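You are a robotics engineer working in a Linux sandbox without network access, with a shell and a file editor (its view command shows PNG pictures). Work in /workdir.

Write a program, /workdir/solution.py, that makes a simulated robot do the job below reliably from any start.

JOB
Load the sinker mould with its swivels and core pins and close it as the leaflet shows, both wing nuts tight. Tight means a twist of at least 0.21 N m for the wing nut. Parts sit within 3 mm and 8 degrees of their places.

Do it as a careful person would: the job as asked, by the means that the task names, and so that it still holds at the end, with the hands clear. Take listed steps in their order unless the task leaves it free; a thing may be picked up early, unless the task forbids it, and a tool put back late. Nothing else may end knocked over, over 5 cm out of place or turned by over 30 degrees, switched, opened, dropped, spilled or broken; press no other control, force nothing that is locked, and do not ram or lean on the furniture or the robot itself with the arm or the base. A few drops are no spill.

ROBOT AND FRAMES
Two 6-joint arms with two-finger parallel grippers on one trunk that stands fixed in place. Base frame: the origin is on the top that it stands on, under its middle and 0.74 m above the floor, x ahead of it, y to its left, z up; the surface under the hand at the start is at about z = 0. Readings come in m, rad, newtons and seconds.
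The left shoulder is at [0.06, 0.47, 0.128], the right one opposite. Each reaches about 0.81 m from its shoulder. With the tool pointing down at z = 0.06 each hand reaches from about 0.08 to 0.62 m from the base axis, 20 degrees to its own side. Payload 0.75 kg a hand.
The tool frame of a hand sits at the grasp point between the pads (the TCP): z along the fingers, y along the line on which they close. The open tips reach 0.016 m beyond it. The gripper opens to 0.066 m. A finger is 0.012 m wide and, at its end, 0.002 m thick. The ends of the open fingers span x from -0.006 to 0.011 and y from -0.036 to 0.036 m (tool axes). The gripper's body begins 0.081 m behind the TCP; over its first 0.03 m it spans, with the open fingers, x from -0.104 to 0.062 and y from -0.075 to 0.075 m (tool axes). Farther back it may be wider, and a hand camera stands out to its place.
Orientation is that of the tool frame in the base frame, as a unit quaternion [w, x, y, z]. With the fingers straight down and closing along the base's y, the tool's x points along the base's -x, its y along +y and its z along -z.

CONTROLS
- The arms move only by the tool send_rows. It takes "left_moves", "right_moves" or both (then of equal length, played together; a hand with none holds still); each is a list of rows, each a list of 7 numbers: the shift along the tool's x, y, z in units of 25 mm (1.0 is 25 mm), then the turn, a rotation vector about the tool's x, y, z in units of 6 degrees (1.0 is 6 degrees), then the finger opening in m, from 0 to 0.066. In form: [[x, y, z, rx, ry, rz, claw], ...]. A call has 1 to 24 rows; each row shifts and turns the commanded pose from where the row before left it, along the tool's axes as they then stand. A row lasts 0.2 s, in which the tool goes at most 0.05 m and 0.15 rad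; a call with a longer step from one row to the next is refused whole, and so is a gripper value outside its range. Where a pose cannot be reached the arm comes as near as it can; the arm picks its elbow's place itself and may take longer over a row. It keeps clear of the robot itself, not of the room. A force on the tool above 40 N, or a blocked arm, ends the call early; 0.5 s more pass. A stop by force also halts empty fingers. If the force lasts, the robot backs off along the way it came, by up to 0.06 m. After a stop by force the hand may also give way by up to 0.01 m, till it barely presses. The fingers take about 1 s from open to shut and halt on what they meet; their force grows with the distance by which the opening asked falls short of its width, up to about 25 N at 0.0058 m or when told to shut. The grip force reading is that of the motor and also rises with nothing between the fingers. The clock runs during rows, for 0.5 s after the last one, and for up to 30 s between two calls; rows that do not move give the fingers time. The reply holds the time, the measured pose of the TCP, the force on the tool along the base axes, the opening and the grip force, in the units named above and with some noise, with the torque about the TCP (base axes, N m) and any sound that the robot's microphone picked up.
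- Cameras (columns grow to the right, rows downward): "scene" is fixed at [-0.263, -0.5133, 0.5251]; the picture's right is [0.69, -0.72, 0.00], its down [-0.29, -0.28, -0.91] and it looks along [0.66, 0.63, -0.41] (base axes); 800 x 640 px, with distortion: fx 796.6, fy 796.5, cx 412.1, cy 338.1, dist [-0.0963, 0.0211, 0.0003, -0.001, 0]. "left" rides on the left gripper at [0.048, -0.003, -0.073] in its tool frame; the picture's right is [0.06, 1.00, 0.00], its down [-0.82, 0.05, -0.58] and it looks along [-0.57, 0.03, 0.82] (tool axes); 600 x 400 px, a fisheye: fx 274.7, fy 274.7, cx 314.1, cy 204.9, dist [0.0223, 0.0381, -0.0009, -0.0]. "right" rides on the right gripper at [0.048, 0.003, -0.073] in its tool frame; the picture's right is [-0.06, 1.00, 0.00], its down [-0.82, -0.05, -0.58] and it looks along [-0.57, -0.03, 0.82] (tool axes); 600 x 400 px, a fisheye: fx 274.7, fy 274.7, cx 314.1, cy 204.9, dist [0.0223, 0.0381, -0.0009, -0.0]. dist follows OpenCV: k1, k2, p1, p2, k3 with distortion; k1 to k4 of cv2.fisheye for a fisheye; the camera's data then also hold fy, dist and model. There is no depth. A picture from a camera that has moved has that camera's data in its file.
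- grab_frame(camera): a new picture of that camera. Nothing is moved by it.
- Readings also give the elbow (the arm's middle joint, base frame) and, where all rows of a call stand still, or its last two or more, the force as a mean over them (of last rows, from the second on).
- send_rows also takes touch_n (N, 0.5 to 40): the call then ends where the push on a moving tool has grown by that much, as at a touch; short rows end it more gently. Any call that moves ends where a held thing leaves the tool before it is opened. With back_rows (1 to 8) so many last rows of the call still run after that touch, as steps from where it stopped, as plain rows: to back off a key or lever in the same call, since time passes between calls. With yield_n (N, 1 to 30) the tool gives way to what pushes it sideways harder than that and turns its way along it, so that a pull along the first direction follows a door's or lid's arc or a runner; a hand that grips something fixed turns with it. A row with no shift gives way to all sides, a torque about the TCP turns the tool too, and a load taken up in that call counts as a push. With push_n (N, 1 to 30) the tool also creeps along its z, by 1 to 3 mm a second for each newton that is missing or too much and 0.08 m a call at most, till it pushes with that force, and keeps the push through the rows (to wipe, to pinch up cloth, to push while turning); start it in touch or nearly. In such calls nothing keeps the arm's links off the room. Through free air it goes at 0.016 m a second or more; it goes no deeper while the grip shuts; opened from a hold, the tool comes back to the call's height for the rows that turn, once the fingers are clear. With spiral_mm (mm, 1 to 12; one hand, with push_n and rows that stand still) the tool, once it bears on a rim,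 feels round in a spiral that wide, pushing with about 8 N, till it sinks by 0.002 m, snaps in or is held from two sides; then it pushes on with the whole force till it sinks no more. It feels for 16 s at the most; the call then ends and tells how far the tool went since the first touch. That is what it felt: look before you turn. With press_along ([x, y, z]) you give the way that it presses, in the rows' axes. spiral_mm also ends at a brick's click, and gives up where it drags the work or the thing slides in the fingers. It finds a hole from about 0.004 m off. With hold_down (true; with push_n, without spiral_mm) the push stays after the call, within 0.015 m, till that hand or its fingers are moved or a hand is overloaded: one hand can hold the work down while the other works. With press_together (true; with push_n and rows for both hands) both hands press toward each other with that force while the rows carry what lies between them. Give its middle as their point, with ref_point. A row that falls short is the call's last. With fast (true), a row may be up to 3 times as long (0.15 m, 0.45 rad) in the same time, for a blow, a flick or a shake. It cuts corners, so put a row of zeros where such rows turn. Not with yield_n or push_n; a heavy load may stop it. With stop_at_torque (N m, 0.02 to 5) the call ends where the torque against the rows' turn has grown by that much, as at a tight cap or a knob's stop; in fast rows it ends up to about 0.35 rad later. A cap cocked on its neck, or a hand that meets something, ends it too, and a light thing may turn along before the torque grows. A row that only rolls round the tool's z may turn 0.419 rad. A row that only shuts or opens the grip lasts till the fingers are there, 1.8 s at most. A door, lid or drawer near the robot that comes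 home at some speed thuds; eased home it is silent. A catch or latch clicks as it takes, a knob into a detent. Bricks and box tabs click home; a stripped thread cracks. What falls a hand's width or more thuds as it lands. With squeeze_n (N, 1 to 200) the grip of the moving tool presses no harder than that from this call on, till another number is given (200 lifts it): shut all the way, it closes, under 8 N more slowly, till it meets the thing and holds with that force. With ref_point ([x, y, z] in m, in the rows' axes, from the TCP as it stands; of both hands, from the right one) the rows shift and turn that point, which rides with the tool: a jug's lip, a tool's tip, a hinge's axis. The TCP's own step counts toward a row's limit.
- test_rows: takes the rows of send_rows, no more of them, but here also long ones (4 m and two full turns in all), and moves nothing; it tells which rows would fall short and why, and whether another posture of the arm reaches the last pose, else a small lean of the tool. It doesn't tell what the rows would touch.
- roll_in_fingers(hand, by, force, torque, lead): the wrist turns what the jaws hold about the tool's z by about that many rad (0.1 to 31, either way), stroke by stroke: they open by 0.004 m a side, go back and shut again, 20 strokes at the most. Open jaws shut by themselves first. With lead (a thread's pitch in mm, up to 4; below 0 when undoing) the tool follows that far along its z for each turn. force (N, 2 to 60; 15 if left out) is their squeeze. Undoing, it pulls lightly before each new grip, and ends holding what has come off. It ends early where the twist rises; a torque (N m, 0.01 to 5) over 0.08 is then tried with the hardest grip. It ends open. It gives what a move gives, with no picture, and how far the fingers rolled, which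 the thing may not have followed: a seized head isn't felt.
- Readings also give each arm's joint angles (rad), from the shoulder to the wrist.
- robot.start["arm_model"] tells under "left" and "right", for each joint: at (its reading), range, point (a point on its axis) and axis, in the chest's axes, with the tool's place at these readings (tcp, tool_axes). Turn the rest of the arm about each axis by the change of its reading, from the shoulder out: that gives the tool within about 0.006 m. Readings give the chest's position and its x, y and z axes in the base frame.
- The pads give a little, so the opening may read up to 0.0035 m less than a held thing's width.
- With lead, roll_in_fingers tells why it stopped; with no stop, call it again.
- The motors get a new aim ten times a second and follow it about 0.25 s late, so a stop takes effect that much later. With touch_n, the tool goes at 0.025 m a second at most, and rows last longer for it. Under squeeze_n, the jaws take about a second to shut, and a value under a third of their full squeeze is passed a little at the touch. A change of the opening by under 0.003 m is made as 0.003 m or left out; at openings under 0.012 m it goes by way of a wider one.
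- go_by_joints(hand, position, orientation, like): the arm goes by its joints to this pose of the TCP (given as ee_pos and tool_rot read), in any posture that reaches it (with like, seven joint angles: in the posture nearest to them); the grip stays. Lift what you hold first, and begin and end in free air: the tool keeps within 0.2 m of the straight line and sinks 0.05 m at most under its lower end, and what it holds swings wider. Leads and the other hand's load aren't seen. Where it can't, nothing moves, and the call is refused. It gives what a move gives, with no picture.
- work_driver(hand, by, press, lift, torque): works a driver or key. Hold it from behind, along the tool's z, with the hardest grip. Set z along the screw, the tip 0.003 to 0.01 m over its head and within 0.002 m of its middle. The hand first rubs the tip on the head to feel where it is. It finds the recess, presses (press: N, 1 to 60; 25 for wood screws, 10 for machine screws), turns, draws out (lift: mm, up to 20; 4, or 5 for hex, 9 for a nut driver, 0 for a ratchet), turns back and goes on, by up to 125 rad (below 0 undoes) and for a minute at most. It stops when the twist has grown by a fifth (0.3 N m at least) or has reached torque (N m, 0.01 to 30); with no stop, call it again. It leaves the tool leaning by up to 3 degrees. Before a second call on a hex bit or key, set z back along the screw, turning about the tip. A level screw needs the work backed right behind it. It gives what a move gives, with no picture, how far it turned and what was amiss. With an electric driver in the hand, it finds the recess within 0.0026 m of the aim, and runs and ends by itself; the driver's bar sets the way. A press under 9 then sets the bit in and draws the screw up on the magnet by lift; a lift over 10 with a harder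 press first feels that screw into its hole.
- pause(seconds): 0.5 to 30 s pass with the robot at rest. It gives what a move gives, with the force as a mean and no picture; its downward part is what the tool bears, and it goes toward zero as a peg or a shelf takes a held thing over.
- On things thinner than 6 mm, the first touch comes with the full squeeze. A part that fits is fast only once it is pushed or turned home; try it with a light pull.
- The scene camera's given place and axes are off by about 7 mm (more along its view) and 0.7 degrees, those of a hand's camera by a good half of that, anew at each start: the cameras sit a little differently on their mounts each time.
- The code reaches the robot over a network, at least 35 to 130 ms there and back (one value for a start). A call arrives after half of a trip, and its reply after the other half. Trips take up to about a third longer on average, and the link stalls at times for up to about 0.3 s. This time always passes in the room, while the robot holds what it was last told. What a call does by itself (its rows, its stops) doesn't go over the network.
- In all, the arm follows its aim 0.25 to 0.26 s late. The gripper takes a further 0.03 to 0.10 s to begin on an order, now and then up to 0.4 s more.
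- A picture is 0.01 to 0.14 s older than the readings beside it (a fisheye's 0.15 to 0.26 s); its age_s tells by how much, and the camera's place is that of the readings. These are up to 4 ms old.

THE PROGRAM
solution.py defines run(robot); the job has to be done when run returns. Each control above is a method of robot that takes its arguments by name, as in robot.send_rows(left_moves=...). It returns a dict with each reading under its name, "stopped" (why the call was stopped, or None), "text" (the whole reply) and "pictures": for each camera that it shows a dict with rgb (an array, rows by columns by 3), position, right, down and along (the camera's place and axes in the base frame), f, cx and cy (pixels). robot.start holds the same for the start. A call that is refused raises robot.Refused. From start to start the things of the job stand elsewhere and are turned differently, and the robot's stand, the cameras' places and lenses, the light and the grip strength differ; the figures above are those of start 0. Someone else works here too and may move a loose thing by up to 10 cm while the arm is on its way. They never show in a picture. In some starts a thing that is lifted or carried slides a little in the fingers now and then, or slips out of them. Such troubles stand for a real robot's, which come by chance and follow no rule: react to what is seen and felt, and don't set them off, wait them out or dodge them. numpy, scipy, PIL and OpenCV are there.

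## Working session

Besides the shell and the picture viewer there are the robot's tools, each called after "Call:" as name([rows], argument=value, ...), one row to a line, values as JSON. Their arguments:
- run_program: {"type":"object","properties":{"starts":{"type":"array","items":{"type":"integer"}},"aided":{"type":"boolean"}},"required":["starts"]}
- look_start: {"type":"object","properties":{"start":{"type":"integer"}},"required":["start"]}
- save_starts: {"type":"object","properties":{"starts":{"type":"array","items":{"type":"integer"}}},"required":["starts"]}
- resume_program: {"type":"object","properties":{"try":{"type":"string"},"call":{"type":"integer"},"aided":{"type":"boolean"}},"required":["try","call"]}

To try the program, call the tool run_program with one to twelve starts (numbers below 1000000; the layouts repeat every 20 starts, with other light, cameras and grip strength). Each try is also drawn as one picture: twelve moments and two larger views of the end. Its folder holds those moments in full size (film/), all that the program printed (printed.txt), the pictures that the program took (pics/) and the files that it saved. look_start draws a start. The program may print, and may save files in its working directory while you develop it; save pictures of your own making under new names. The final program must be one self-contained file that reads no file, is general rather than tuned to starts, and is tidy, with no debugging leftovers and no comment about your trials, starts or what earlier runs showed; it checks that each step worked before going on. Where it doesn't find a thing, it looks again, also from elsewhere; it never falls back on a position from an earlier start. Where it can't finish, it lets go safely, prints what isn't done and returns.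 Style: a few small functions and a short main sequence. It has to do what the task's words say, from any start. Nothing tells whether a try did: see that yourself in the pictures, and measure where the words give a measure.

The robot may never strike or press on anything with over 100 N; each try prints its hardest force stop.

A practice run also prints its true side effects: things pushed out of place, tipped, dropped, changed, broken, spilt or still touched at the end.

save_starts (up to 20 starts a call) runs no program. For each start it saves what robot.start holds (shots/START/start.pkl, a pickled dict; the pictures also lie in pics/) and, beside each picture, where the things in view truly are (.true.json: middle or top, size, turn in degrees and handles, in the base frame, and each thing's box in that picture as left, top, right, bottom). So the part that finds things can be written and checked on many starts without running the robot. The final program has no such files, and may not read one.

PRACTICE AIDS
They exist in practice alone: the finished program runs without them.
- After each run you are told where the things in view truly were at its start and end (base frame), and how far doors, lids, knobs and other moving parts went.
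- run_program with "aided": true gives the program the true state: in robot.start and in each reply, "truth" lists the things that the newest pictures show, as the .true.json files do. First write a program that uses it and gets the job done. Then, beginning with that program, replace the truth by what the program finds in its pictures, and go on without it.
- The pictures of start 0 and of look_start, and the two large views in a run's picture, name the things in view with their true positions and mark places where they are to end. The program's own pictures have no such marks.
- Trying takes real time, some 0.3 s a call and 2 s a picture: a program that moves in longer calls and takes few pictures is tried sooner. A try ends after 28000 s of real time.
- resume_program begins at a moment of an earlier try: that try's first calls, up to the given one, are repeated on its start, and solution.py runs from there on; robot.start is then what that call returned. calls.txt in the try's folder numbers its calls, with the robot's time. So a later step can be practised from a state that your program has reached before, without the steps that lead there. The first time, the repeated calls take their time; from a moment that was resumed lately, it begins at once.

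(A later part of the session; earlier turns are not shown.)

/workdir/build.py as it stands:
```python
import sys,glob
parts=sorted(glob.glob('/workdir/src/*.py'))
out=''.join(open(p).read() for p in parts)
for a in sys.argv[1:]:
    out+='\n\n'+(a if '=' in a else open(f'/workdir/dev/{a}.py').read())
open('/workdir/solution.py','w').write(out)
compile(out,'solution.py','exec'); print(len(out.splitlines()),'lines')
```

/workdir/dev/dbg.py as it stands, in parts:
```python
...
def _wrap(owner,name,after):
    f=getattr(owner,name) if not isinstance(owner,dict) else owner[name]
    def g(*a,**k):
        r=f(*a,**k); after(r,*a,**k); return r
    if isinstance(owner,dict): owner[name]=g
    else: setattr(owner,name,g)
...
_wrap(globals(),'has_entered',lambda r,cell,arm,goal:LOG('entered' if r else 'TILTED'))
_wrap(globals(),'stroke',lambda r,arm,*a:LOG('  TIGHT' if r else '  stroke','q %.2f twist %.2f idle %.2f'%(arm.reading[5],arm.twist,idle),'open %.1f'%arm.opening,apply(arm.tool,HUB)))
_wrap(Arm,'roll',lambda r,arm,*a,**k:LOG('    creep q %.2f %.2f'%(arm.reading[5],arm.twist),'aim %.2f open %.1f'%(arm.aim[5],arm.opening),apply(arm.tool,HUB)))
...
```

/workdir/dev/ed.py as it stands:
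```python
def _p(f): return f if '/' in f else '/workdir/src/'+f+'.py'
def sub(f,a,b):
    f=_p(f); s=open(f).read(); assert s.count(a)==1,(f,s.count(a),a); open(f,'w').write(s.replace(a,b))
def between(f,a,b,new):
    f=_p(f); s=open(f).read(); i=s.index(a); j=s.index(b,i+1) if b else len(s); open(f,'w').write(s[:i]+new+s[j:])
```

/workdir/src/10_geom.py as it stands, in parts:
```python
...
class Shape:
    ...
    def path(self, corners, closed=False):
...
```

```bash
cd /workdir && python3 - <<'E'
import sys; sys.path.insert(0,'dev')
from ed import *
sub('dev/dbg.py',"_wrap(globals(),'stroke',lambda r,arm,*a:","_wrap(globals(),'stroke',lambda r,arm,idle,*a:")
E
cat dev/summ.sh; bash dev/summ.sh runs/041 | cut -c1-260
```

```text
#!/bin/bash
# summ.sh runs/NNN : short digest of each log
for d in $1_start*; do echo "== $d"; awk '
$2=="PECK"{printf "%s ",$NF; next}
$2=="==="{printf "\n%s %s/%s ",$1,$4,($5~/left|right/?$5:$6); next}
$2=="=" && $0~/False/{printf "(spot) "; next}
$2~/SEATED/{s=$0; sub(/.*\[/,"[",s); gsub(/  +/," ",s); printf "%s %s",($2=="SEATED"?"ok":"NOT"),s; next}
$2~/TROUBLE|TIGHT|SLID|WIGGLE|TILTED|STOPPED|SOUND|NUT|Traceback/{s=$0; printf "<%s> ",substr(s,1,90); next}
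END{print ""}' $d/log.txt; done
== runs/041_start157

63 dowel/left (spot) 0.2 
94 dowel/right 12.6! < 129 SLID? 1> 12.5! 0.1 ok [-0.28 0.36 -0.18] 0.1 deg
167 dowel/left 0.8 ok [-0.26 -0.05 -1.06] 0.6 deg
206 swivel/left < 226 SLID? 1> 3.0! 3.2! 0.8 ok [-0.18 -0.37 0.2 ] 1.5 deg
281 swivel/left 0.8 ok [-0.7 0.13 0.21] 0.4 deg
316 swivel/left < 337 SLID? 1> 0.7 ok [-0.78 0.56 0.25] 1.5 deg
352 core/right 0.2 ok [-1.01 0.01 -0.27] 1.5 deg
387 core/right -0.1 ok [-0.71 -0.2 -0.22] 1.3 deg
425 core/right -0.5 ok [ 1. 0.39 -0.07] 1.9 degok [ 0.26 -0.35 -0.04] 0.5 degok [-0.36 0.41 -0.13] 0.5 degok [-0.49 0.79 -0.11] 1.2 degok [-0.9 -0.13 -0.05] 2.2 degok [-0.4 -0.18 -0.27] 1.8 degok [ 0.25 0.27 -0.46] 1.5 deg
468 upper/left 1.7 ok [ 0.45 -0.01 1.17] 0.4 deg
514 sprue/right 0.4 ok [-0.31 0.21 0.41] 0.5 deg
561 collar/right < 566 TROUBLE the collar is not where it was> 
580 collar/right (spot) 1.4 
614 collar/left 1.0 ok [-0.08 0.62 -0.15] 0.7 deg
686 collar/right 1.0 ok [ 0. -0.57 0.43] 0.8 deg
733 wing/right (spot) 0.1 
767 wing/left < 820 SLID? 1> 1.0 ok [0.02 0.29 0.8 ] 0.8 deg
825 screw/left < 849 Traceback (most recent call last):> 
== runs/041_start158

68 dowel/left <  89 SLID? 1> <  93 SLID? 1> 0.7 ok [ 0.02 -0.09 -0.21] 0.2 deg
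113 dowel/left 1.2 ok [0.05 0.15 2.89] 0.2 deg
149 swivel/left 0.9 ok [-0.29 0.1 0.21] 0.7 deg
185 swivel/left 0.4 ok [-0.09 0.15 0.15] 0.4 deg
231 swivel/left 0.8 ok [-0.34 0.12 0.31] 0.4 deg
264 core/left -0.1 ok [ 0.05 0.14 -0.73] 1.3 deg
305 core/left -0.9 NOT [-1.85 -0.2 -0.47] 1.1 deg
341 core/left 0.7 ok [ 0.41 -0.24 -0.58] 0.8 deg
374 core/right 0.6 ok [ 0.87 0.1 -0.31] 1.1 degok [-0.39 0.04 0.13] 0.9 degok [-0.16 0.15 0.18] 0.4 degok [-0.29 0.1 0.15] 0.6 degok [-0.05 0.23 -0.5 ] 0.6 degok [ 0.37 -0.29 -0.55] 0.9 degok [ 0.26 0.22 -0.49] 1.0 deg
422 upper/left 0.9 ok [ 0.22 -0.55 -0. ] 0.2 deg
465 sprue/right (spot) 1.3 
504 sprue/left 0.5 ok [ 0.43 -0.13 0.51] 0.3 deg
556 collar/left 1.1 ok [ 0.33 0.86 -0.07] 1.0 deg
597 collar/left < 611 SLID? 1> < 615 SLID? 1> < 617 SLID? 2> 1.2 ok [-0.18 0.16 -0.73] 0.8 deg
650 wing/right (spot) 0.6 
702 wing/left 1.1 ok [ 0.66 0.04 -0.31] 0.7 deg
740 screw/left < 762 Traceback (most recent call last):> 
== runs/041_start160

65 dowel/left 0.8 ok [ 0.13 -0.05 -0.71] 0.2 deg
105 dowel/left < 122 SLID? 1> < 126 SLID? 1> < 130 SLID? 1> 0.7 ok [-0.27 -0.24 -0.2 ] 0.4 deg
154 swivel/left 0.7 ok [ 0.23 -0.51 0.17] 0.4 deg
196 swivel/left 0.8 ok [-0.37 0.43 0.16] 0.4 deg
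237 swivel/left 0.1 ok [ 0.42 -0.04 0.3 ] 0.7 deg
273 core/left 0.7 ok [ 0.15 -0.27 -0.74] 1.3 deg
308 core/left 0.4 ok [-0.47 -0.43 -0.55] 1.9 deg
351 core/right 0.7 ok [-0.33 0.25 -0.38] 0.5 degok [-0.1 -0.65 0.15] 1.2 degok [-0.21 0.2 0.29] 1.1 degok [ 0.71 -0.06 0.03] 0.2 degok [ 0.1 -0.26 -0.42] 0.8 degok [-0.48 -0.44 -0.35] 0.8 degok [-0.62 0.29 -0.32] 2.2 deg
397 upper/left 0.9 ok [-0.07 0.16 0.5 ] 0.2 deg
453 sprue/right (spot) 1.5 
494 sprue/left < 528 SLID? 1> 1.3 ok [0.2 0.3 0.57] 0.4 deg
539 collar/right < 557 SLID? 1> < 559 SLID? 2> (spot) 0.4 
573 collar/left < 594 SLID? 1> 0.2 ok [-0.13 0.58 -0.37] 0.8 deg
624 collar/left 0.5 ok [-0.31 -0.32 -0.19] 0.8 deg
669 wing/right (spot) -0.3 
701 wing/left 0.8 ok [0.17 0.01 0.26] 1.2 deg
743 screw/left < 764 Traceback (most recent call last):> 
== runs/041_start165

67 dowel/left (spot) <  90 SLID? 1> 0.3 
107 dowel/right 1.1 ok [-0.16 0.2 -0.77] 0.1 deg
154 dowel/left 12.5! 0.8 ok [-0.36 -0.24 0.48] 0.4 deg
209 swivel/left 0.7 ok [-0.3 -0.63 0.35] 1.2 deg
245 swivel/left 0.2 ok [ 0.09 -0.21 0.35] 0.5 deg
286 swivel/left 0.6 ok [0.15 0.23 0.41] 0.3 deg
323 core/left -0.2 ok [-0.64 -0.25 -0.49] 1.5 deg
356 core/right -0.2 ok [-0.53 0.26 -0.49] 0.5 deg
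391 core/right -0.2 ok [-1.56 -0.41 -0.56] 0.9 degok [-0.45 -0.69 0.3 ] 0.8 degok [ 0.16 -0.33 0.14] 0.7 degok [0.18 0.17 0.32] 1.0 degok [-0.75 -0.22 -0.58] 0.6 degok [-0.66 0.33 -0.45] 1.2 degok [-1.48 -0.52 -0.62] 1.0 deg
433 upper/left < 495 WIGGLE> < 501 WIGGLE> < 507 WIGGLE> 1.3 ok [-0.17 0.69 0.33] 0.2 deg
518 sprue/right < 536 SLID? 1> < 538 SLID? 2> < 557 WIGGLE> 1.2 ok [-0.39 -0.77 0.67] 1.6 deg
562 collar/left < 580 SLID? 1> < 584 SLID? 1> 1.1 ok [0.59 0.35 0.3 ] 1.0 deg
608 collar/left (spot) < 629 SLID? 1> 0.8 
644 collar/right 0.2 ok [-0.75 -0.21 0.66] 1.2 deg
690 wing/right (spot) -0.9 
724 wing/left 4.3! 1.3 ok [0.2 0.12 0.18] 1.2 deg
783 screw/left < 807 Traceback (most recent call last):> 
== runs/041_start170

64 dowel/left (spot) 0.5 
98 dowel/right -0.4 ok [ 0. -0.06 -0.94] 0.2 deg
143 dowel/left 1.0 ok [ 0.22 0.5 -1.33] 0.2 deg
186 swivel/left 1.3 ok [ 0.27 -0.68 0.1 ] 0.7 deg
223 swivel/left -0.0 ok [-0.7 -0.29 0.14] 0.6 deg
266 swivel/left 0.6 ok [-0.89 0.56 0.37] 0.8 deg
301 core/right -0.5 ok [-1.3 0.13 -0.52] 0.4 deg
342 core/right -0.7 ok [-1.49 -0.63 -0.65] 0.8 deg
375 core/right -0.2 ok [ 0.78 -0.35 -0.36] 0.1 degok [ 0.51 -0.86 -0.09] 1.0 degok [-0.48 -0.74 -0.31] 1.1 degok [-0.55 0.46 -0.14] 0.1 degok [-1.11 0.18 -0.47] 0.3 degok [-1.28 -0.64 -0.47] 1.4 degok [ 0.56 -0.5 -0.45] 0.8 deg
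420 upper/left < 465 WIGGLE> < 471 WIGGLE> 1.1 ok [-0. 0.09 0.57] 0.3 deg
484 sprue/right < 502 STOPPED send_rows stopped in row 1 (right hand): the held thing left the tool; the co> < 503 TROUBLE the right arm was stopped> 
509 sprue/right < 551 WIGGLE> 0.4 ok [0.01 0.79 0.46] 0.3 deg
556 collar/right < 573 SLID? 1> < 575 SLID? 2> (spot) 0.2 
588 collar/left 0.7 ok [0.52 0.47 0.25] 0.9 deg
637 collar/right < 660 SLID? 1> 0.9 ok [-0.13 0.06 1.99] 0.6 deg
690 wing/right (spot) 1.3 
727 wing/left (spot) -0.1 
761 wing/left < 781 SLID? 1> 4.7! 2.7! 6.5! 3.0! < 886 SLID? 1> 2.0 ok [-0.07 0.2 0.43] 1.3 deg
891 screw/left < 912 Traceback (most recent call last):> 
== runs/041_start173

67 dowel/left (spot) 0.4 
100 dowel/right 0.3 ok [-0.07 0.29 1.27] 0.2 deg
138 dowel/left < 158 SLID? 1> < 160 SLID? 2> 11.5! 11.4! 11.2! 11.3! 11.2! 11.5! 11.3! 11.3! 11.1! < 392 WIGGLE> -1.6 ok [ 0.01 0.09 -1.12] 0.2 deg
397 swivel/right 2.5! 1.2 ok [ 0.08 -0.41 -0.07] 0.8 deg
459 swivel/left (spot) 0.5 
492 swivel/right 0.8 ok [ 0.14 -0.37 -0.29] 0.6 deg
531 swivel/left 1.9! 1.2 ok [-0.87 -1.13 0.45] 2.3 deg
613 core/right -0.3 ok [-1.36 -0.26 -0.67] 0.2 deg
661 core/right -0.4 ok [ 0.34 0.13 -0.62] 1.2 deg
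694 core/right < 713 SLID? 1> 0.7 ok [ 1.45 -0.29 -0.5 ] 1.3 degok [ 0.14 -0.82 0.41] 0.8 degok [ 0.35 -0.57 0.02] 0.6 degok [-0.47 -0.41 0.4 ] 1.0 degok [-1.42 -0.41 -0.45] 0.2 degok [ 0.27 0.1 -0.31] 0.9 degok [ 0.72 -0.31 -0.37] 1.0 deg
738 upper/left (spot) 0.5 
771 upper/right < 809 WIGGLE> 1.1 ok [0.04 0.39 0.52] 0.4 deg
817 sprue/right < 835 SLID? 1> < 837 SLID? 2> 0.8 ok [-0.13 -0.47 0.58] 0.5 deg
864 collar/right < 884 SLID? 1> 0.8 ok [ 0.02 -0.43 1.17] 0.6 deg
901 collar/right 0.9 ok [ 0.11 -0.52 -0.45] 0.5 deg
942 wing/right (spot) < 962 SLID? 1> 0.6 
975 wing/left 0.9 ok [0.01 0.16 0.33] 0.8 deg
1037 screw/left <1061 Traceback (most recent call last):> 
```

```bash
cd /workdir && cat src/70_moves.py; sed -n '/^ 138 /,/^ 397 /p' runs/041_start173/log.txt | grep -E "PECK|glide|sink|refit|SLID" | cut -c1-150 | head -90
```

```text
# --------------------------------------------------------------------- moves

NUDGES = ((0, 0), (0, 0), (0, 0), (0.8, 0), (-0.8, 0), (0, 0.8), (0, -0.8), (0, 0), (1.6, 0), (-1.6, 0))


def aside(cell, arm, tool, opening):
    """A pose back from tool and to one side, for a second view of what lies there."""
    poses = np.array([tool @ shift(x, 40 * side, -50) for x in (0, -15, 15) for side in SIDES])
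    return poses[np.argmin(strain(arm, poses, opening, cell.terrain(), 0))]


def backdrop(cell, arm):
    """A pose near the hand's in which the held part shows against the bare board."""
    terrain, outline = cell.terrain(), apply(arm.tool @ arm.held, arm.part.kind.shape.skin)
    eye = (arm.tool @ arm.gauge.mount)[:3, 3]
    moves = np.array([(x, y, 10) for x in range(-80, 81, 20) for y in range(-60, 61, 20)])
    behind = np.vstack([eye + (outline - eye) * (eye[2] + 10 - z) / (eye[2] - outline[:, 2:]) for z in (BOARD_TOP, PLATE_SEAT)])
    clutter = (np.abs(terrain.height(behind + moves[:, None]) - BOARD_TOP) > 1).mean(1)
    tools = twists(np.c_[moves, 0 * moves]) @ arm.tool
    return tools[np.argmin(strain(arm, tools, arm.opening, terrain, 0) + 5 * clutter + np.linalg.norm(moves, axis=1) / 100)]


def lose(part):
    part.last_seen, part.pose = part.pose, None
    raise Trouble(f"the {part.kind.name} is not where it was")


def take_up(arm, part):
    """Lifts a gripped part clear of where it lies, but leaves it if it does not come."""
    tool, way = arm.tool, part.goal[:3, 3] - part.pose[:3, 3]
    arm.lift(20)
    if arm.push < -12 and arm.tool[2, 3] < tool[2, 3] + 11:
        arm.glide(tool)
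        arm.part = None
        lose(part)
    arm.glide(shift(z=30 + (max(way[2] + part.kind.entry - 12, 0) if np.hypot(*way[:2]) < 20 else 0)) @ tool)


def pick(cell, arm, part, grasp, width):
    cell.use(arm)
    cell.travel(arm, aside(cell, arm, part.pose @ grasp, width + 9), width + 9)
    pictures = [cell.look(arm)]
    find_part(cell, part, pictures)
    arm.glide(shift(z=35) @ part.pose @ grasp, 0.4)
    arm.glide(shift(z=20) @ part.pose @ grasp)
    pictures.append(cell.look(arm))
    if find_part(cell, part, pictures) < 0 or agreement(part.kind.shape, part.pose, pictures[1:], cell.things(part)) < 0.2:
        lose(part)
    arm.run_in(shift(z=4) @ part.pose @ grasp, PAD, 1.5)
    arm.sink(shift(z=0.3) @ part.pose @ grasp, PAD)
    arm.grip(0)
    if not max(width - 6, 1) < arm.opening < width + 2:
        lose(part)
    held = inv(arm.tool) @ part.pose
    arm.part, arm.held, arm.span = part, shift(y=-apply(held, apply(grasp, PAD))[1]) @ held, arm.opening
    take_up(arm, part)
    check_hold(cell, arm)


def check_hold(cell, arm):
    if not arm.holds:
        raise Trouble(f"the {arm.part.kind.name} has slipped out of the fingers")
    cell.look(arm)
    slid = has_slid(arm, arm.views[-1:])
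    if slid:
        arm.glide(shift(-8, 0, 8) @ arm.tool)
        cell.look(arm)
        arm.views = arm.views[-2:]
        slid = has_slid(arm, arm.views)
    arm.held, _ = see_held(arm, arm.views, slid)


def foot(arm, goal):
    """The point of the tool that lies under the held part's origin, level with its underside, when it is at goal."""
    bottom = apply(goal, arm.part.kind.shape.skin)[:, 2].min()
    return apply(arm.held @ inv(goal), np.r_[goal[:2, 3], bottom])


def has_entered(cell, arm, goal):
    """Whether the held part is down over its studs; one that is held up has slid or turned in the fingers."""
    cell.look(arm)
    held, _ = see_held(arm, arm.views[-1:], has_slid(arm, arm.views[-1:]))
    holes = [(STUD_X, END_Y * side, goal[2, 3]) for side in SIDES] if arm.load else [goal[:3, 3]]
    motion = arm.tool @ held @ inv(goal)
    return apply(motion, holes)[:, 2].max() < STUD_TOP - 1.5 and angle(motion[:3, 2], Z) < 15


def lower(cell, arm, goal, entry):
    """Lowers the held part to goal, which it can first meet entry mm higher; tells whether it went in."""
    target, point = goal @ inv(arm.held), foot(arm, goal)
    arm.run_in(shift(z=entry + (3 if arm.load else 1.5)) @ target, point, 0.9 if entry else 2.5)
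    arm.sink(shift(z=max(entry - 6, 0.3)) @ target, point)
    miss = arm.miss(target, point)
    if entry < 4:
        return miss[2] > -1.8 or entry == 0
    if -miss[2] > entry - min(3.5, entry / 2) or np.hypot(*miss[:2]) > 3:
        return False
    if arm.part.kind is NUT:
        return has_entered(cell, arm, goal)
    if arm.load and not has_entered(cell, arm, goal):
        arm.wiggle(point)
        arm.sink(shift(z=entry - 9) @ target, point)
        if not has_entered(cell, arm, goal):
            return False
    for attempt in range(7):
        if arm.sink(shift(z=0.8) @ target, point, 3) or arm.miss(target, point)[2] > -2.5:
            break
        if attempt % 2:
            arm.lift(4)
        else:
            arm.wiggle(point)
    return True


def put(cell, arm, goal, entry):
    """Brings the held part to goal, trying a little to each side if it is held up."""
    for nudge in NUDGES:
        cell.travel(arm, shift(z=entry + 28) @ goal @ inv(arm.held))
        check_hold(cell, arm)
        arm.glide(shift(z=entry + 14) @ goal @ inv(arm.held))
        check_hold(cell, arm)
        if lower(cell, arm, pose(arm.tool[:3, :2] @ nudge * (1, 1, 0)) @ goal, entry):
            return
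        arm.glide(shift(z=entry + 26) @ goal @ inv(arm.held), 0.25)
        if not arm.load:
            cell.travel(arm, backdrop(cell, arm))
        arm.views = []
        check_hold(cell, arm)
    raise Trouble(f"the {arm.part.kind.name} does not go in")


def look_back(cell, arm, part):
    """Draws the open hand back from a part and finds it from two sides."""
    tool = arm.tool
    arm.glide(pose(30 * unit(Z - tool[2, 1] * tool[:3, 1])) @ tool)
    pictures = [cell.look(arm)]
    arm.glide(shift(z=10) @ aside(cell, arm, tool, arm.opening), 0.4)
    pictures.append(cell.look(arm))
    if part.kind is NUT and part.pose[2, 3] < PARTING:
        place, part.pose = apply(part.pose, NUT.landmark), None
        _, part.pose = recognise(cell, NUT, place, pictures, cell.ground(), NUT.lying)
    if find_part(cell, part, pictures) < 0:
        lose(part)


def let_go(cell, arm, rest):
    """Opens the fingers and looks where the part has come to lie."""
    part = arm.part
    arm.grip(arm.span + 8.5)
    part.pose, arm.part = rest, None
    look_back(cell, arm, part)


def is_seated(part):
    offset = (part.pose - part.goal)[:3, 3]
    errors = part.kind.mismatch(part.pose, part.goal)
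    if part.kind is NUT:
        errors = max(np.hypot(*offset[:2]), offset[2]), angle(part.pose[:3, 2], Z)
    return all(np.less(errors, part.kind.play))


def carry(cell, part):
    """Takes a part one stage nearer to its goal."""
    route, kind = Route(cell.arms, part, cell.terrain(part)), part.kind
    arm, part.pose, grasp, width = route.first_grasp(part.pose)
    pick(cell, arm, part, grasp, width)
    end, rest, final = route.destination(arm, True)
    put(cell, arm, end, kind.entry if final else 0)
    let_go(cell, arm, arm.tool @ arm.held if final and kind.entry > 6 else rest)


def fallen(cell, part, T):
    """Where a part that slips out at T comes down: back where it was taken from, if that lies below."""
    if np.hypot(*(T - part.pose)[:2, 3]) < 15:
        return part.pose
    outline = apply(T, part.kind.shape.skin)
    return shift(z=(cell.ground().height(outline) - outline[:, 2]).max()) @ T


def recover(cell):
    """Gets the working hand free and empty after a trouble."""
    arm = cell.active
    part = arm.part
    if part and arm.holds:
        arm.lift(max(100 - apply(arm.tool, PAD)[2], 10))
        check_hold(cell, arm)
        end, rest, _ = Route(cell.arms, part, cell.terrain(part)).destination(arm, False)
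        put(cell, arm, end, 0)
        let_go(cell, arm, rest)
    else:
        if part:
            part.last_seen, part.pose, arm.part = fallen(cell, part, arm.tool @ arm.held), None, None
        arm.grip(max(arm.opening + 8, arm.asked))
        arm.lift(30)
 138   refit 0.47 d [-0.07 0.29 -0.73 | 0.2 0.1 -0.0] at [ 66.93 -97.71  38.97] tilt 0.2 -0.1
 141   refit 0.66 d [-0.27 -0.01 0.04 | -0.3 -0.4 -0.0] at [ 84.73 329.99  34.54] tilt 0.5 0.5
 142     glide z 77.6 miss [-0.59 -0.9   1.5 ] rot [ 0.2 -0.   0. ] push 3.1 
 143     glide z 62.6 miss [ 0.36 -1.34  0.68] rot [ 0.1 -0.   0.1] push 3.7 
 144   refit 0.71 d [1.24 -0.02 0.09 | -0.3 -1.2 0.0] at [ 84.97 329.97  34.63] tilt 1.7 1.7
 150     sink z 46.7 miss [ 0.1  0.1 -1.1] rot [ 0.4  1.2 -0.1] push 3.1 True
 152     sink z 43.0 miss [-0.01  0.18 -0.91] rot [0.4 1.2 0. ] push 2.7 True
 154     glide z 61.8 miss [-0.66  0.08 -1.1 ] rot [-0.   0.2 -0.1] push -4.7 
 155     glide z 71.8 miss [-0.92  0.31 -0.88] rot [ 0.   0.2 -0.1] push -5.6 
 156   refit 0.66 d [0.15 -0.16 0.00 | 0.1 0.2 -0.1] at [ 5.66 -0.14 17.48] tilt 161.1 18.9
 158 SLID? 1
 159     glide z 104.2 miss [ 1.17  0.58 -0.92] rot [0.2 0.1 0.2] push -0.2 
 160 SLID? 2
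 160   refit 0.89 d [-2.80 0.14 4.17 | 0.2 6.4 -0.1] at [ 3.63 -0.03 21.35] tilt 154.6 25.4
 161     glide z 75.1 miss [ 0.14  1.09 -0.22] rot [-0.1  0.1  0.4] push 0.1 
 162   refit 0.80 d [-0.01 0.09 0.03 | 0.2 0.1 -0.2] at [ 3.62  0.01 21.37] tilt 154.5 25.5
 170     sink z 39.5 miss [-0.32  0.41 -0.52] rot [-1.1 -0.3  0.1] push 1.7 True
 174     sink z 32.0 miss [-0.3  -0.56  3.94] rot [-1.2 -0.6 -0.2] push 8.6 False
 174   PECK dowel entry 13.6 11.5!
 175     glide z 87.1 miss [ 0.21 -1.01  2.28] rot [-0.3  0.   0.1] push -1.5 
 177   refit 0.89 d [0.28 0.03 0.01 | 0.0 0.2 -0.0] at [ 3.9   0.03 21.51] tilt 154.3 25.7
 179   refit 0.89 d [0.01 0.03 0.02 | -0.0 -0.2 0.0] at [ 3.87  0.07 21.54] tilt 154.5 25.5
 180     glide z 75.4 miss [-2.37 -1.82  0.53] rot [-0.1  0.  -0.3] push 2.7 
 181   refit 0.79 d [-0.01 0.00 0.03 | -0.0 0.1 0.0] at [ 3.85  0.08 21.56] tilt 154.4 25.6
 186     sink z 39.5 miss [ 0.82  1.89 -1.21] rot [0.1 0.1 0.6] push 2.0 True
 187     glide z 83.9 miss [ 0.11  0.03 -0.36] rot [-0.2 -0.1  0.2] push -4.8 
 188     glide z 72.9 miss [-0.44 -0.21  1.57] rot [-0.   0.1  0.3] push 2.6 
 193     sink z 39.5 miss [-0.77  2.76 -2.58] rot [0.4 0.5 0.3] push -1.4 True
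 194     glide z 84.9 miss [0.3  0.46 0.22] rot [-0.1 -0.   0. ] push -4.2 
 195     glide z 73.9 miss [-1.29  0.79 -0.22] rot [-0.3  0.1 -0.2] push 1.5 
 198     sink z 39.5 miss [0.63 1.57 0.15] rot [0.4 0.4 0.3] push -0.6 True
 199     glide z 85.9 miss [ 1.15 -0.97  0.62] rot [-0.2 -0.   0.4] push -5.0 
 200     glide z 74.9 miss [0.09 0.32 2.08] rot [-0.1  0.1  0.2] push 1.9 
 207     sink z 39.5 miss [-0.42 -0.09  0.04] rot [-0.5  0.1 -0.3] push 1.2 True
 211     sink z 32.0 miss [ 0.56 -0.93  3.82] rot [-1.1 -0.3  0.1] push 7.9 False
 211   PECK dowel entry 13.6 11.4!
 212     glide z 87.4 miss [-0.45  0.13 -2.59] rot [-0.2  0.1 -0.1] push -5.1 
 214   refit 0.89 d [0.01 -0.02 0.01 | 0.0 -0.1 -0.0] at [ 3.83  0.05 21.58] tilt 154.5 25.5
 216   refit 0.89 d [-0.00 0.00 0.03 | -0.1 -0.0 0.1] at [ 3.82  0.07 21.6 ] tilt 154.5 25.5
 217     glide z 75.4 miss [-2.16 -1.07  1.24] rot [-0.1  0.  -0.2] push 4.2 
 218   refit 0.79 d [-0.00 0.00 0.04 | -0.0 0.1 0.0] at [ 3.81  0.07 21.63] tilt 154.4 25.6
 223     sink z 39.5 miss [-0.13 -0.73 -0.04] rot [-0.2  0.3  0.3] push 3.5 True
 226     sink z 32.0 miss [ 1.01 -0.34  3.62] rot [-0.  -0.  -0.2] push 7.0 False
 226   PECK dowel entry 13.6 11.2!
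 227     glide z 87.4 miss [-0.08  0.91 -0.31] rot [-0.1  0.1  0. ] push -5.4 
 229   refit 0.84 d [-0.09 -0.02 0.00 | 0.0 0.6 0.0] at [ 3.83  0.05 21.58] tilt 153.9 26.1
 231   refit 0.79 d [0.02 -0.01 0.01 | -0.1 -0.1 0.1] at [ 3.82  0.07 21.6 ] tilt 154.0 26.0
 232     glide z 75.4 miss [-2.29 -1.15 -1.47] rot [ 0.2  0.3 -0.1] push 1.7 
 233   refit 0.70 d [0.00 0.01 0.02 | 0.0 0.1 -0.0] at [ 3.83  0.07 21.62] tilt 153.9 26.1
 237     sink z 39.5 miss [-0.03  0.69 -1.  ] rot [0.1 0.5 0.2] push 2.9 True
 241     sink z 32.0 miss [0.32 0.02 3.65] rot [-0.1  0.1  0. ] push 8.9 False
 241   PECK dowel entry 13.6 11.3!
 242     glide z 87.4 miss [ 0.87  0.24 -1.33] rot [-0.1  0.1  0.4] push -5.4 
 244   refit 0.82 d [-0.07 0.04 0.00 | 0.1 0.9 -0.1] at [ 3.93  0.1  21.58] tilt 153.1 26.9
 246   refit 0.73 d [-0.02 -0.03 0.00 | -0.1 -0.1 0.2] at [ 3.9   0.1  21.58] tilt 153.1 26.9
 247     glide z 75.3 miss [-1.32 -1.64  1.07] rot [-0.   0.1 -0.2] push 2.8 
 248   refit 0.69 d [0.02 0.02 0.01 | -0.0 -0.1 0.0] at [ 3.9   0.13 21.6 ] tilt 153.2 26.8
 253     sink z 39.5 miss [-0.15 -0.06 -0.66] rot [-0.3  0.   0.4] push 3.5 True
 256     sink z 32.0 miss [ 0.34 -0.44  3.63] rot [-0.2  0.  -0. ] push 7.5 False
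 256   PECK dowel entry 13.6 11.2!
 257     glide z 87.3 miss [ 1.33  1.63 -0.85] rot [ 0.1 -0.2  0.4] push -4.4 
 259   refit 0.84 d [-0.01 -0.03 -0.00 | 0.1 0.4 -0.2] at [ 3.96  0.06 21.59] tilt 152.9 27.1
 261   refit 0.77 d [0.01 -0.00 0.01 | -0.1 -0.2 0.1] at [ 3.93  0.09 21.6 ] tilt 153.0 27.0
 262     glide z 75.3 miss [-1.2  -1.81  0.87] rot [-0.   0.2 -0.1] push 2.6 
 263   refit 0.72 d [-0.00 0.03 0.01 | 0.0 -0.0 -0.0] at [ 3.91  0.1  21.61] tilt 153.1 26.9
 268     sink z 39.5 miss [ 0.11  1.17 -0.41] rot [-0.2  0.2 -0.1] push 3.0 True
 269     glide z 83.9 miss [ 0.72 -0.06 -0.31] rot [0.1 0.1 0.1] push -4.9 
 270     glide z 72.9 miss [-0.35 -0.2   2.59] rot [-0.5  0.1  0. ] push 2.0 
 276     sink z 39.5 miss [ 0.87  0.3  -0.04] rot [-0.5 -0.1 -0.1] push 0.9 True
 281     sink z 32.0 miss [ 0.25 -1.32  3.92] rot [-0.8 -0.6  0.2] push 8.7 False
 281   PECK dowel entry 13.6 11.5!
 282     glide z 87.4 miss [0.26 0.09 3.54] rot [-0.3 -0.2  0.5] push -3.6 
 284   refit 0.84 d [-0.06 -0.06 -0.00 | 0.0 0.3 -0.0] at [ 3.92  0.04 21.58] tilt 152.8 27.2
 286   refit 0.79 d [-0.00 -0.03 -0.00 | -0.1 -0.1 0.2] at [ 3.91  0.04 21.57] tilt 152.8 27.2
 287     glide z 75.3 miss [-2.14 -2.68  1.61] rot [-0.2 -0.1 -0. ] push 3.9 
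 288   refit 0.72 d [0.04 0.03 0.01 | 0.0 -0.1 -0.0] at [ 3.9   0.07 21.6 ] tilt 153.0 27.0
 292     sink z 39.5 miss [-0.16  1.73 -2.34] rot [0.5 0.3 0.1] push -1.1 True
 293     glide z 83.8 miss [-0.02 -0.72  0.62] rot [ 0.2 -0.   0.1] push -5.1 
 294     glide z 72.8 miss [-1.91 -0.59  2.27] rot [-0.2  0.2  0. ] push 2.3 
 299     sink z 39.5 miss [0.3  0.85 0.16] rot [-0.3 -0.1  0.3] push 1.0 True
 304     sink z 32.0 miss [ 1.12 -0.54  3.68] rot [-0.7 -0.7 -0.3] push 8.9 False
 304   PECK dowel entry 13.6 11.3!
 305     glide z 87.3 miss [ 0.59  0.16 -0.43] rot [-0.2 -0.3  0. ] push -4.7 
 307   refit 0.79 d [0.00 0.05 -0.00 | 0.2 0.3 -0.2] at [ 3.96  0.06 21.6 ] tilt 152.7 27.3
 309   refit 0.76 d [0.01 0.06 0.00 | 0.0 -0.2 -0.0] at [ 3.94  0.12 21.61] tilt 152.9 27.1
 310     glide z 75.3 miss [-1.58 -1.57  0.  ] rot [-0.1  0.3  0.1] push 2.6 
 311   refit 0.70 d [-0.00 0.01 0.00 | -0.0 -0.1 0.0] at [ 3.92  0.13 21.61] tilt 153.0 27.0
 315     sink z 39.5 miss [-0.25  1.94 -2.88] rot [ 0.5  0.5 -0.1] push -0.3 True
 316     glide z 83.8 miss [ 0.09 -0.16 -0.91] rot [0.  0.2 0. ] push -4.8 
 317     glide z 72.8 miss [-0.34 -0.25  5.  ] rot [-0.4  0.1  0.2] push 3.3 
```

```bash
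cd /workdir && python3 build.py dbg full && python3 dev/smoke.py && (python3 -m pyflakes solution.py 2>&1 | head); grep -n "def roll" -A14 src/50_arm.py; grep -E "creep|stroke" runs/041_start173/log.txt | tail -12 | cut -c1-120
```

```text
1964 lines
undefined: set()
unknown attrs: set()
unused: {'load_state'}
python3.13: No module named pyflakes
93:    def roll(self, to, lead=0.0, **options):
94-        """Rolls the wrist about the line between the pads' middles, aiming lead mm along it; tells whether it got there."""
95-        way = to - self.aim[5]
96-        rolls = twists(np.outer(np.linspace(0, way, 2 + int(abs(way) / 0.148))[1:], np.r_[0, 0, 0, Z]))
97-        return self.play(backward(forward(self.aim) @ shift(PAD_X, 0, lead) @ rolls @ shift(-PAD_X)), **options)
98-
99-    def swing(self, corners, pace=1.0):
100-        """Runs along straight lines in joint space through corners, easing in and out."""
101-        corners = [self.aim] + [self.aim_for(corner) for corner in corners]
102-        line = np.vstack([np.linspace(a, b, 8, False) for a, b in zip(corners, corners[1:])] + corners[-1:])
103-        poses = forward(line)
104-        steps = np.array([difference(A, B) for A, B in zip(poses, poses[1:])]) / (38, 7.5)
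105-        rows = np.r_[0, np.cumsum(steps.max(1) + 1e-6)]
106-        n = int(rows[-1] / pace) + 4
107-        speed = np.minimum(np.minimum(np.arange(1, n + 1), np.arange(n, 0, -1)), 4)
1052     creep q -1.40 0.07 aim -1.39 open 60.0 [42.82 98.78 85.08]
1053     creep q -1.30 0.10 aim -1.29 open 60.0 [42.79 99.09 85.5 ]
1054     creep q -1.20 0.05 aim -1.19 open 60.0 [43.31 98.92 84.93]
1055     creep q -1.09 0.10 aim -1.09 open 60.0 [43.45 98.74 84.87]
1056     creep q -1.00 0.05 aim -0.99 open 60.0 [43.43 99.06 84.71]
1057     creep q -0.89 0.07 aim -0.89 open 60.0 [43.51 98.84 84.12]
1061     creep q 1.88 0.14 aim 1.89 open 16.3 [42.99 97.33 76.81]
    if stroke(arm, idle, press):
    _wrap(globals(),'stroke',lambda r,arm,*a:LOG('  TIGHT' if r else '  stroke','q %.2f twist %.2f idle %.2f'%(arm.readi
```

Call:
run_program(starts=[193,180,177,181,191,194])

```text
start 193: the program ran to its end; ended at 1786 s after 1132 calls; force stops 0; side effects: none; picture: runs/042_start193/film.png
truly, at the start (base frame, m): locating dowel middle [0.445, 0.24, 0.035], turned -90.0 degrees; locating dowel middle [0.445, 0.2, 0.035], turned -90.0 degrees; barrel swivel middle [0.275, 0.165, 0.03], turned -90.0 degrees; barrel swivel middle [0.275, 0.12, 0.03], turned -90.0 degrees; barrel swivel middle [0.275, 0.075, 0.03], turned -90.0 degrees; core pin middle [0.289, -0.255, 0.031], turned -90.0 degrees; core pin middle [0.289, -0.3, 0.031], turned -90.0 degrees; core pin middle [0.289, -0.345, 0.031], turned -90.0 degrees; upper mould half middle [0.37, 0.165, 0.047], turned -90.0 degrees; sprue plate middle [0.455, -0.345, 0.03], turned -90.0 degrees; spacer collar middle [0.469, -0.208, 0.023], turned -155.0 degrees; spacer collar middle [0.382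, -0.24, 0.023], turned -78.0 degrees; wing nut middle [0.36, -0.406, 0.023], turned -4.0 degrees; wing nut middle [0.312, -0.397, 0.023], turned 101.0 degrees; lower mould half middle [0.393, -0.09, 0.049], turned -90.0 degrees; mould project board middle [0.36, -0.09, 0.017], turned -90.0 degrees
truly, at the end (base frame, m): locating dowel middle [0.428, 0.008, 0.038], turned -56.0 degrees; locating dowel middle [0.428, -0.188, 0.038], turned 146.0 degrees; barrel swivel middle [0.373, -0.02, 0.037], turned 90.0 degrees; barrel swivel middle [0.373, -0.048, 0.037], turned -90.0 degrees; barrel swivel middle [0.373, -0.076, 0.037], turned 90.0 degrees; core pin middle [0.397, -0.104, 0.036], turned -90.0 degrees; core pin middle [0.396, -0.132, 0.036], turned -90.0 degrees; core pin middle [0.398, -0.16, 0.036], turned -90.0 degrees; upper mould half middle [0.411, -0.089, 0.059], turned -90.0 degrees; sprue plate middle [0.403, -0.09, 0.056], turned 90.0 degrees; spacer collar middle [0.403, -0.187, 0.064], turned -142.0 degrees; spacer collar middle [0.404, 0.008, 0.064], turned 103.0 degrees; wing nut middle [0.403, 0.008, 0.077], turned -27.0 degrees; wing nut middle [0.403, -0.188, 0.077], turned 161.0 degrees; blue fishing t-shirt middle [0.405, -0.609, 0.035], its own corners (two of the hem, then the upper outer ends) [[0.41, -0.528, 0.002], [0.428, -0.604, 0.001], [0.307, -0.625, 0.001], [0.478, -0.548, 0.003]], the middle of its top edge [0.352, -0.701, 0.002], 17% lying open; mould leaflet middle [0.628, -0.131, 0.133], turned -92.0 degrees
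The mould is loaded and closed, and both wing nuts are tight.
calls 1132 time 3650 cpu 162 MB 346

start 180: the program ran to its end; ended at 1844 s after 1151 calls; force stops 0; side effects: none; picture: runs/042_start180/film.png
truly, at the start (base frame, m): locating dowel middle [0.445, 0.44, 0.035], turned -90.0 degrees; locating dowel middle [0.445, 0.4, 0.035], turned -90.0 degrees; barrel swivel middle [0.275, 0.365, 0.03], turned -90.0 degrees; barrel swivel middle [0.275, 0.32, 0.03], turned -90.0 degrees; barrel swivel middle [0.275, 0.275, 0.03], turned -90.0 degrees; core pin middle [0.289, -0.055, 0.031], turned -90.0 degrees; core pin middle [0.289, -0.1, 0.031], turned -90.0 degrees; core pin middle [0.289, -0.145, 0.031], turned -90.0 degrees; upper mould half middle [0.37, 0.365, 0.047], turned -90.0 degrees; sprue plate middle [0.455, -0.145, 0.03], turned -90.0 degrees; spacer collar middle [0.416, -0.062, 0.023], turned 28.0 degrees; spacer collar middle [0.468, 0.18, 0.023], turned -33.0 degrees; wing nut middle [0.4, -0.227, 0.023], turned -109.0 degrees; wing nut middle [0.351, -0.23, 0.023], turned 161.0 degrees; lower mould half middle [0.393, 0.11, 0.049], turned -90.0 degrees; mould project board middle [0.36, 0.11, 0.017], turned -90.0 degrees
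truly, at the end (base frame, m): locating dowel middle [0.427, 0.012, 0.038], turned -77.0 degrees; barrel swivel middle [0.372, 0.18, 0.037], turned 90.0 degrees; barrel swivel middle [0.372, 0.152, 0.037], turned 90.0 degrees; barrel swivel middle [0.372, 0.124, 0.037], turned -90.0 degrees; core pin middle [0.397, 0.096, 0.036], turned -90.0 degrees; core pin middle [0.397, 0.068, 0.036], turned -90.0 degrees; core pin middle [0.397, 0.04, 0.036], turned -90.0 degrees; upper mould half middle [0.41, 0.109, 0.059], turned -90.0 degrees; sprue plate middle [0.402, 0.11, 0.056], turned 90.0 degrees; spacer collar middle [0.402, 0.011, 0.064], turned -99.0 degrees; spacer collar middle [0.402, 0.207, 0.064], turned -83.0 degrees; wing nut middle [0.402, 0.012, 0.077], turned -22.0 degrees; wing nut middle [0.402, 0.208, 0.077], turned -22.0 degrees; blue fishing t-shirt middle [0.405, -0.409, 0.035], its own corners (two of the hem, then the upper outer ends) [[0.41, -0.328, 0.002], [0.428, -0.404, 0.001], [0.307, -0.425, 0.001], [0.478, -0.348, 0.003]], the middle of its top edge [0.353, -0.501, 0.002], 17% lying open; lower mould half middle [0.393, 0.11, 0.049], turned -90.0 degrees; mould project board middle [0.36, 0.11, 0.017], turned -90.0 degrees
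The mould is loaded and closed, and both wing nuts are tight.
calls 1151 time 3774 cpu 162 MB 377

start 177: the program ran to its end; ended at 1745 s after 1071 calls; force stops 0; side effects: none; picture: runs/042_start177/film.png
truly, at the start (base frame, m): locating dowel middle [0.445, 0.29, 0.035], turned -90.0 degrees; locating dowel middle [0.445, 0.25, 0.035], turned -90.0 degrees; barrel swivel middle [0.275, 0.215, 0.03], turned -90.0 degrees; barrel swivel middle [0.275, 0.17, 0.03], turned -90.0 degrees; barrel swivel middle [0.275, 0.125, 0.03], turned -90.0 degrees; core pin middle [0.289, -0.205, 0.031], turned -90.0 degrees; core pin middle [0.289, -0.25, 0.031], turned -90.0 degrees; core pin middle [0.289, -0.295, 0.031], turned -90.0 degrees; upper mould half middle [0.37, 0.215, 0.047], turned -90.0 degrees; sprue plate middle [0.455, -0.295, 0.03], turned -90.0 degrees; spacer collar middle [0.498, -0.145, 0.023], turned 7.0 degrees; spacer collar middle [0.406, -0.216, 0.023], turned -43.0 degrees; wing nut middle [0.33, -0.383, 0.023], turned 53.0 degrees; wing nut middle [0.397, -0.33, 0.023], turned 108.0 degrees; lower mould half middle [0.393, -0.04, 0.049], turned -90.0 degrees; mould project board middle [0.36, -0.04, 0.017], turned -90.0 degrees
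truly, at the end (base frame, m): locating dowel middle [0.428, 0.058, 0.038], turned -57.0 degrees; locating dowel middle [0.428, -0.138, 0.038], turned 169.0 degrees; barrel swivel middle [0.373, 0.03, 0.037], turned 90.0 degrees; barrel swivel middle [0.372, 0.002, 0.037], turned -90.0 degrees; barrel swivel middle [0.372, -0.026, 0.037], turned 90.0 degrees; core pin middle [0.396, -0.054, 0.036], turned -90.0 degrees; core pin middle [0.396, -0.082, 0.036], turned -90.0 degrees; core pin middle [0.397, -0.11, 0.036], turned -90.0 degrees; upper mould half middle [0.41, -0.04, 0.059], turned -90.0 degrees; sprue plate middle [0.403, -0.039, 0.056], turned 90.0 degrees; spacer collar middle [0.402, -0.138, 0.064], turned -82.0 degrees; spacer collar middle [0.403, 0.058, 0.064], turned -20.0 degrees; wing nut middle [0.403, -0.138, 0.077], turned 160.0 degrees; wing nut middle [0.403, 0.058, 0.077], turned -23.0 degrees; blue fishing t-shirt middle [0.405, -0.559, 0.035], its own corners (two of the hem, then the upper outer ends) [[0.41, -0.478, 0.002], [0.428, -0.554, 0.001], [0.307, -0.575, 0.001], [0.478, -0.498, 0.003]], the middle of its top edge [0.352, -0.651, 0.002], 17% lying open
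The mould is loaded and closed, and both wing nuts are tight.
calls 1071 time 3828 cpu 171 MB 358

start 181: the program ran to its end; ended at 1893 s after 1277 calls; force stops 0; side effects: none; picture: runs/042_start181/film.png
truly, at the start (base frame, m): locating dowel middle [0.445, 0.34, 0.035], turned -90.0 degrees; locating dowel middle [0.445, 0.3, 0.035], turned -90.0 degrees; barrel swivel middle [0.275, 0.265, 0.03], turned -90.0 degrees; barrel swivel middle [0.275, 0.22, 0.03], turned -90.0 degrees; barrel swivel middle [0.275, 0.175, 0.03], turned -90.0 degrees; core pin middle [0.289, -0.155, 0.031], turned -90.0 degrees; core pin middle [0.289, -0.2, 0.031], turned -90.0 degrees; core pin middle [0.289, -0.245, 0.031], turned -90.0 degrees; upper mould half middle [0.37, 0.265, 0.047], turned -90.0 degrees; sprue plate middle [0.455, -0.245, 0.03], turned -90.0 degrees; spacer collar middle [0.391, -0.178, 0.023], turned -46.0 degrees; spacer collar middle [0.486, -0.098, 0.023], turned 16.0 degrees; wing nut middle [0.409, -0.347, 0.023], turned 171.0 degrees; wing nut middle [0.327, -0.355, 0.023], turned -125.0 degrees; lower mould half middle [0.393, 0.01, 0.049], turned -90.0 degrees; mould project board middle [0.36, 0.01, 0.017], turned -90.0 degrees
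truly, at the end (base frame, m): locating dowel middle [0.428, 0.108, 0.038], turned -76.0 degrees; locating dowel middle [0.426, -0.088, 0.038], turned 164.0 degrees; barrel swivel middle [0.374, 0.081, 0.037], turned 90.0 degrees; barrel swivel middle [0.373, 0.052, 0.037], turned -91.0 degrees; barrel swivel middle [0.371, 0.025, 0.037], turned -91.0 degrees; core pin middle [0.396, -0.004, 0.036], turned -90.0 degrees; core pin middle [0.396, -0.032, 0.036], turned -91.0 degrees; core pin middle [0.396, -0.059, 0.036], turned -91.0 degrees; upper mould half middle [0.41, 0.01, 0.059], turned -91.0 degrees; sprue plate middle [0.402, 0.01, 0.056], turned -91.0 degrees; spacer collar middle [0.401, -0.088, 0.064], turned -57.0 degrees; spacer collar middle [0.403, 0.109, 0.064], turned -15.0 degrees; wing nut middle [0.403, 0.108, 0.077], turned -24.0 degrees; wing nut middle [0.401, -0.088, 0.077], turned 157.0 degrees; blue fishing t-shirt middle [0.405, -0.509, 0.035], its own corners (two of the hem, then the upper outer ends) [[0.41, -0.428, 0.002], [0.428, -0.504, 0.001], [0.307, -0.525, 0.001], [0.478, -0.448, 0.003]], the middle of its top edge [0.353, -0.601, 0.002], 17% lying open
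The mould is loaded and closed, and both wing nuts are tight.
calls 1277 time 3851 cpu 187 MB 349

start 191: the program ran to its end; ended at 1885 s after 1234 calls; force stops 0; side effects: none; picture: runs/042_start191/film.png
truly, at the start (base frame, m): locating dowel middle [0.445, 0.34, 0.035], turned -90.0 degrees; locating dowel middle [0.445, 0.3, 0.035], turned -90.0 degrees; barrel swivel middle [0.275, 0.265, 0.03], turned -90.0 degrees; barrel swivel middle [0.275, 0.22, 0.03], turned -90.0 degrees; barrel swivel middle [0.275, 0.175, 0.03], turned -90.0 degrees; core pin middle [0.289, -0.155, 0.031], turned -90.0 degrees; core pin middle [0.289, -0.2, 0.031], turned -90.0 degrees; core pin middle [0.289, -0.245, 0.031], turned -90.0 degrees; upper mould half middle [0.37, 0.265, 0.047], turned -90.0 degrees; sprue plate middle [0.455, -0.245, 0.03], turned -90.0 degrees; spacer collar middle [0.487, 0.116, 0.023], turned -32.0 degrees; spacer collar middle [0.491, -0.146, 0.023], turned -77.0 degrees; wing nut middle [0.334, -0.279, 0.023], turned -17.0 degrees; wing nut middle [0.41, -0.296, 0.023], turned 78.0 degrees; lower mould half middle [0.393, 0.01, 0.049], turned -90.0 degrees; mould project board middle [0.36, 0.01, 0.017], turned -90.0 degrees
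truly, at the end (base frame, m): locating dowel middle [0.428, 0.108, 0.038], turned -79.0 degrees; locating dowel middle [0.426, -0.088, 0.038], turned 167.0 degrees; barrel swivel middle [0.374, 0.08, 0.037], turned 90.0 degrees; barrel swivel middle [0.372, 0.053, 0.037], turned 89.0 degrees; barrel swivel middle [0.372, 0.025, 0.037], turned -91.0 degrees; core pin middle [0.396, -0.004, 0.036], turned -90.0 degrees; core pin middle [0.396, -0.032, 0.036], turned -91.0 degrees; core pin middle [0.396, -0.059, 0.036], turned -91.0 degrees; upper mould half middle [0.41, 0.011, 0.059], turned -91.0 degrees; sprue plate middle [0.402, 0.01, 0.056], turned -91.0 degrees; spacer collar middle [0.401, -0.088, 0.064], turned -77.0 degrees; spacer collar middle [0.404, 0.108, 0.064], turned -57.0 degrees; wing nut middle [0.401, -0.088, 0.077], turned 156.0 degrees; wing nut middle [0.403, 0.108, 0.077], turned -17.0 degrees; blue fishing t-shirt middle [0.405, -0.509, 0.035], its own corners (two of the hem, then the upper outer ends) [[0.41, -0.428, 0.002], [0.428, -0.504, 0.001], [0.307, -0.525, 0.001], [0.478, -0.448, 0.003]], the middle of its top edge [0.352, -0.601, 0.002], 17% lying open
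The mould is loaded and closed, and both wing nuts are tight.
calls 1234 time 3632 cpu 172 MB 323

start 194: the program ran to its end; ended at 2024 s after 1255 calls; force stops 0; side effects: none; picture: runs/042_start194/film.png
truly, at the start (base frame, m): locating dowel middle [0.445, 0.34, 0.035], turned -90.0 degrees; locating dowel middle [0.445, 0.3, 0.035], turned -90.0 degrees; barrel swivel middle [0.275, 0.265, 0.03], turned -90.0 degrees; barrel swivel middle [0.275, 0.22, 0.03], turned -90.0 degrees; barrel swivel middle [0.275, 0.175, 0.03], turned -90.0 degrees; core pin middle [0.289, -0.155, 0.031], turned -90.0 degrees; core pin middle [0.289, -0.2, 0.031], turned -90.0 degrees; core pin middle [0.289, -0.245, 0.031], turned -90.0 degrees; upper mould half middle [0.37, 0.265, 0.047], turned -90.0 degrees; sprue plate middle [0.455, -0.245, 0.03], turned -90.0 degrees; spacer collar middle [0.482, -0.031, 0.023], turned 138.0 degrees; spacer collar middle [0.412, -0.159, 0.023], turned -26.0 degrees; wing nut middle [0.36, -0.231, 0.023], turned -72.0 degrees; wing nut middle [0.301, -0.361, 0.023], turned -39.0 degrees; lower mould half middle [0.393, 0.01, 0.049], turned -90.0 degrees; mould project board middle [0.36, 0.01, 0.017], turned -90.0 degrees
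truly, at the end (base frame, m): locating dowel middle [0.428, 0.109, 0.038], turned -77.0 degrees; locating dowel middle [0.428, -0.087, 0.038], turned -165.0 degrees; barrel swivel middle [0.373, 0.081, 0.037], turned 91.0 degrees; barrel swivel middle [0.373, 0.053, 0.037], turned 90.0 degrees; barrel swivel middle [0.373, 0.024, 0.037], turned -90.0 degrees; core pin middle [0.397, -0.003, 0.036], turned -90.0 degrees; core pin middle [0.397, -0.031, 0.036], turned -90.0 degrees; core pin middle [0.397, -0.059, 0.036], turned -89.0 degrees; upper mould half middle [0.411, 0.011, 0.059], turned -90.0 degrees; sprue plate middle [0.402, 0.011, 0.056], turned -90.0 degrees; spacer collar middle [0.403, 0.108, 0.064], turned 125.0 degrees; spacer collar middle [0.403, -0.087, 0.064], turned -99.0 degrees; wing nut middle [0.403, -0.087, 0.077], turned -19.0 degrees; wing nut middle [0.403, 0.109, 0.077], turned -26.0 degrees; blue fishing t-shirt middle [0.402, -0.512, 0.033], its own corners (two of the hem, then the upper outer ends) [[0.41, -0.428, 0.002], [0.428, -0.504, 0.001], [0.307, -0.525, 0.001], [0.478, -0.448, 0.003]], the middle of its top edge [0.352, -0.601, 0.002], 17% lying open
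The mould is loaded and closed, and both wing nuts are tight.
calls 1255 time 3842 cpu 300 MB 354
```

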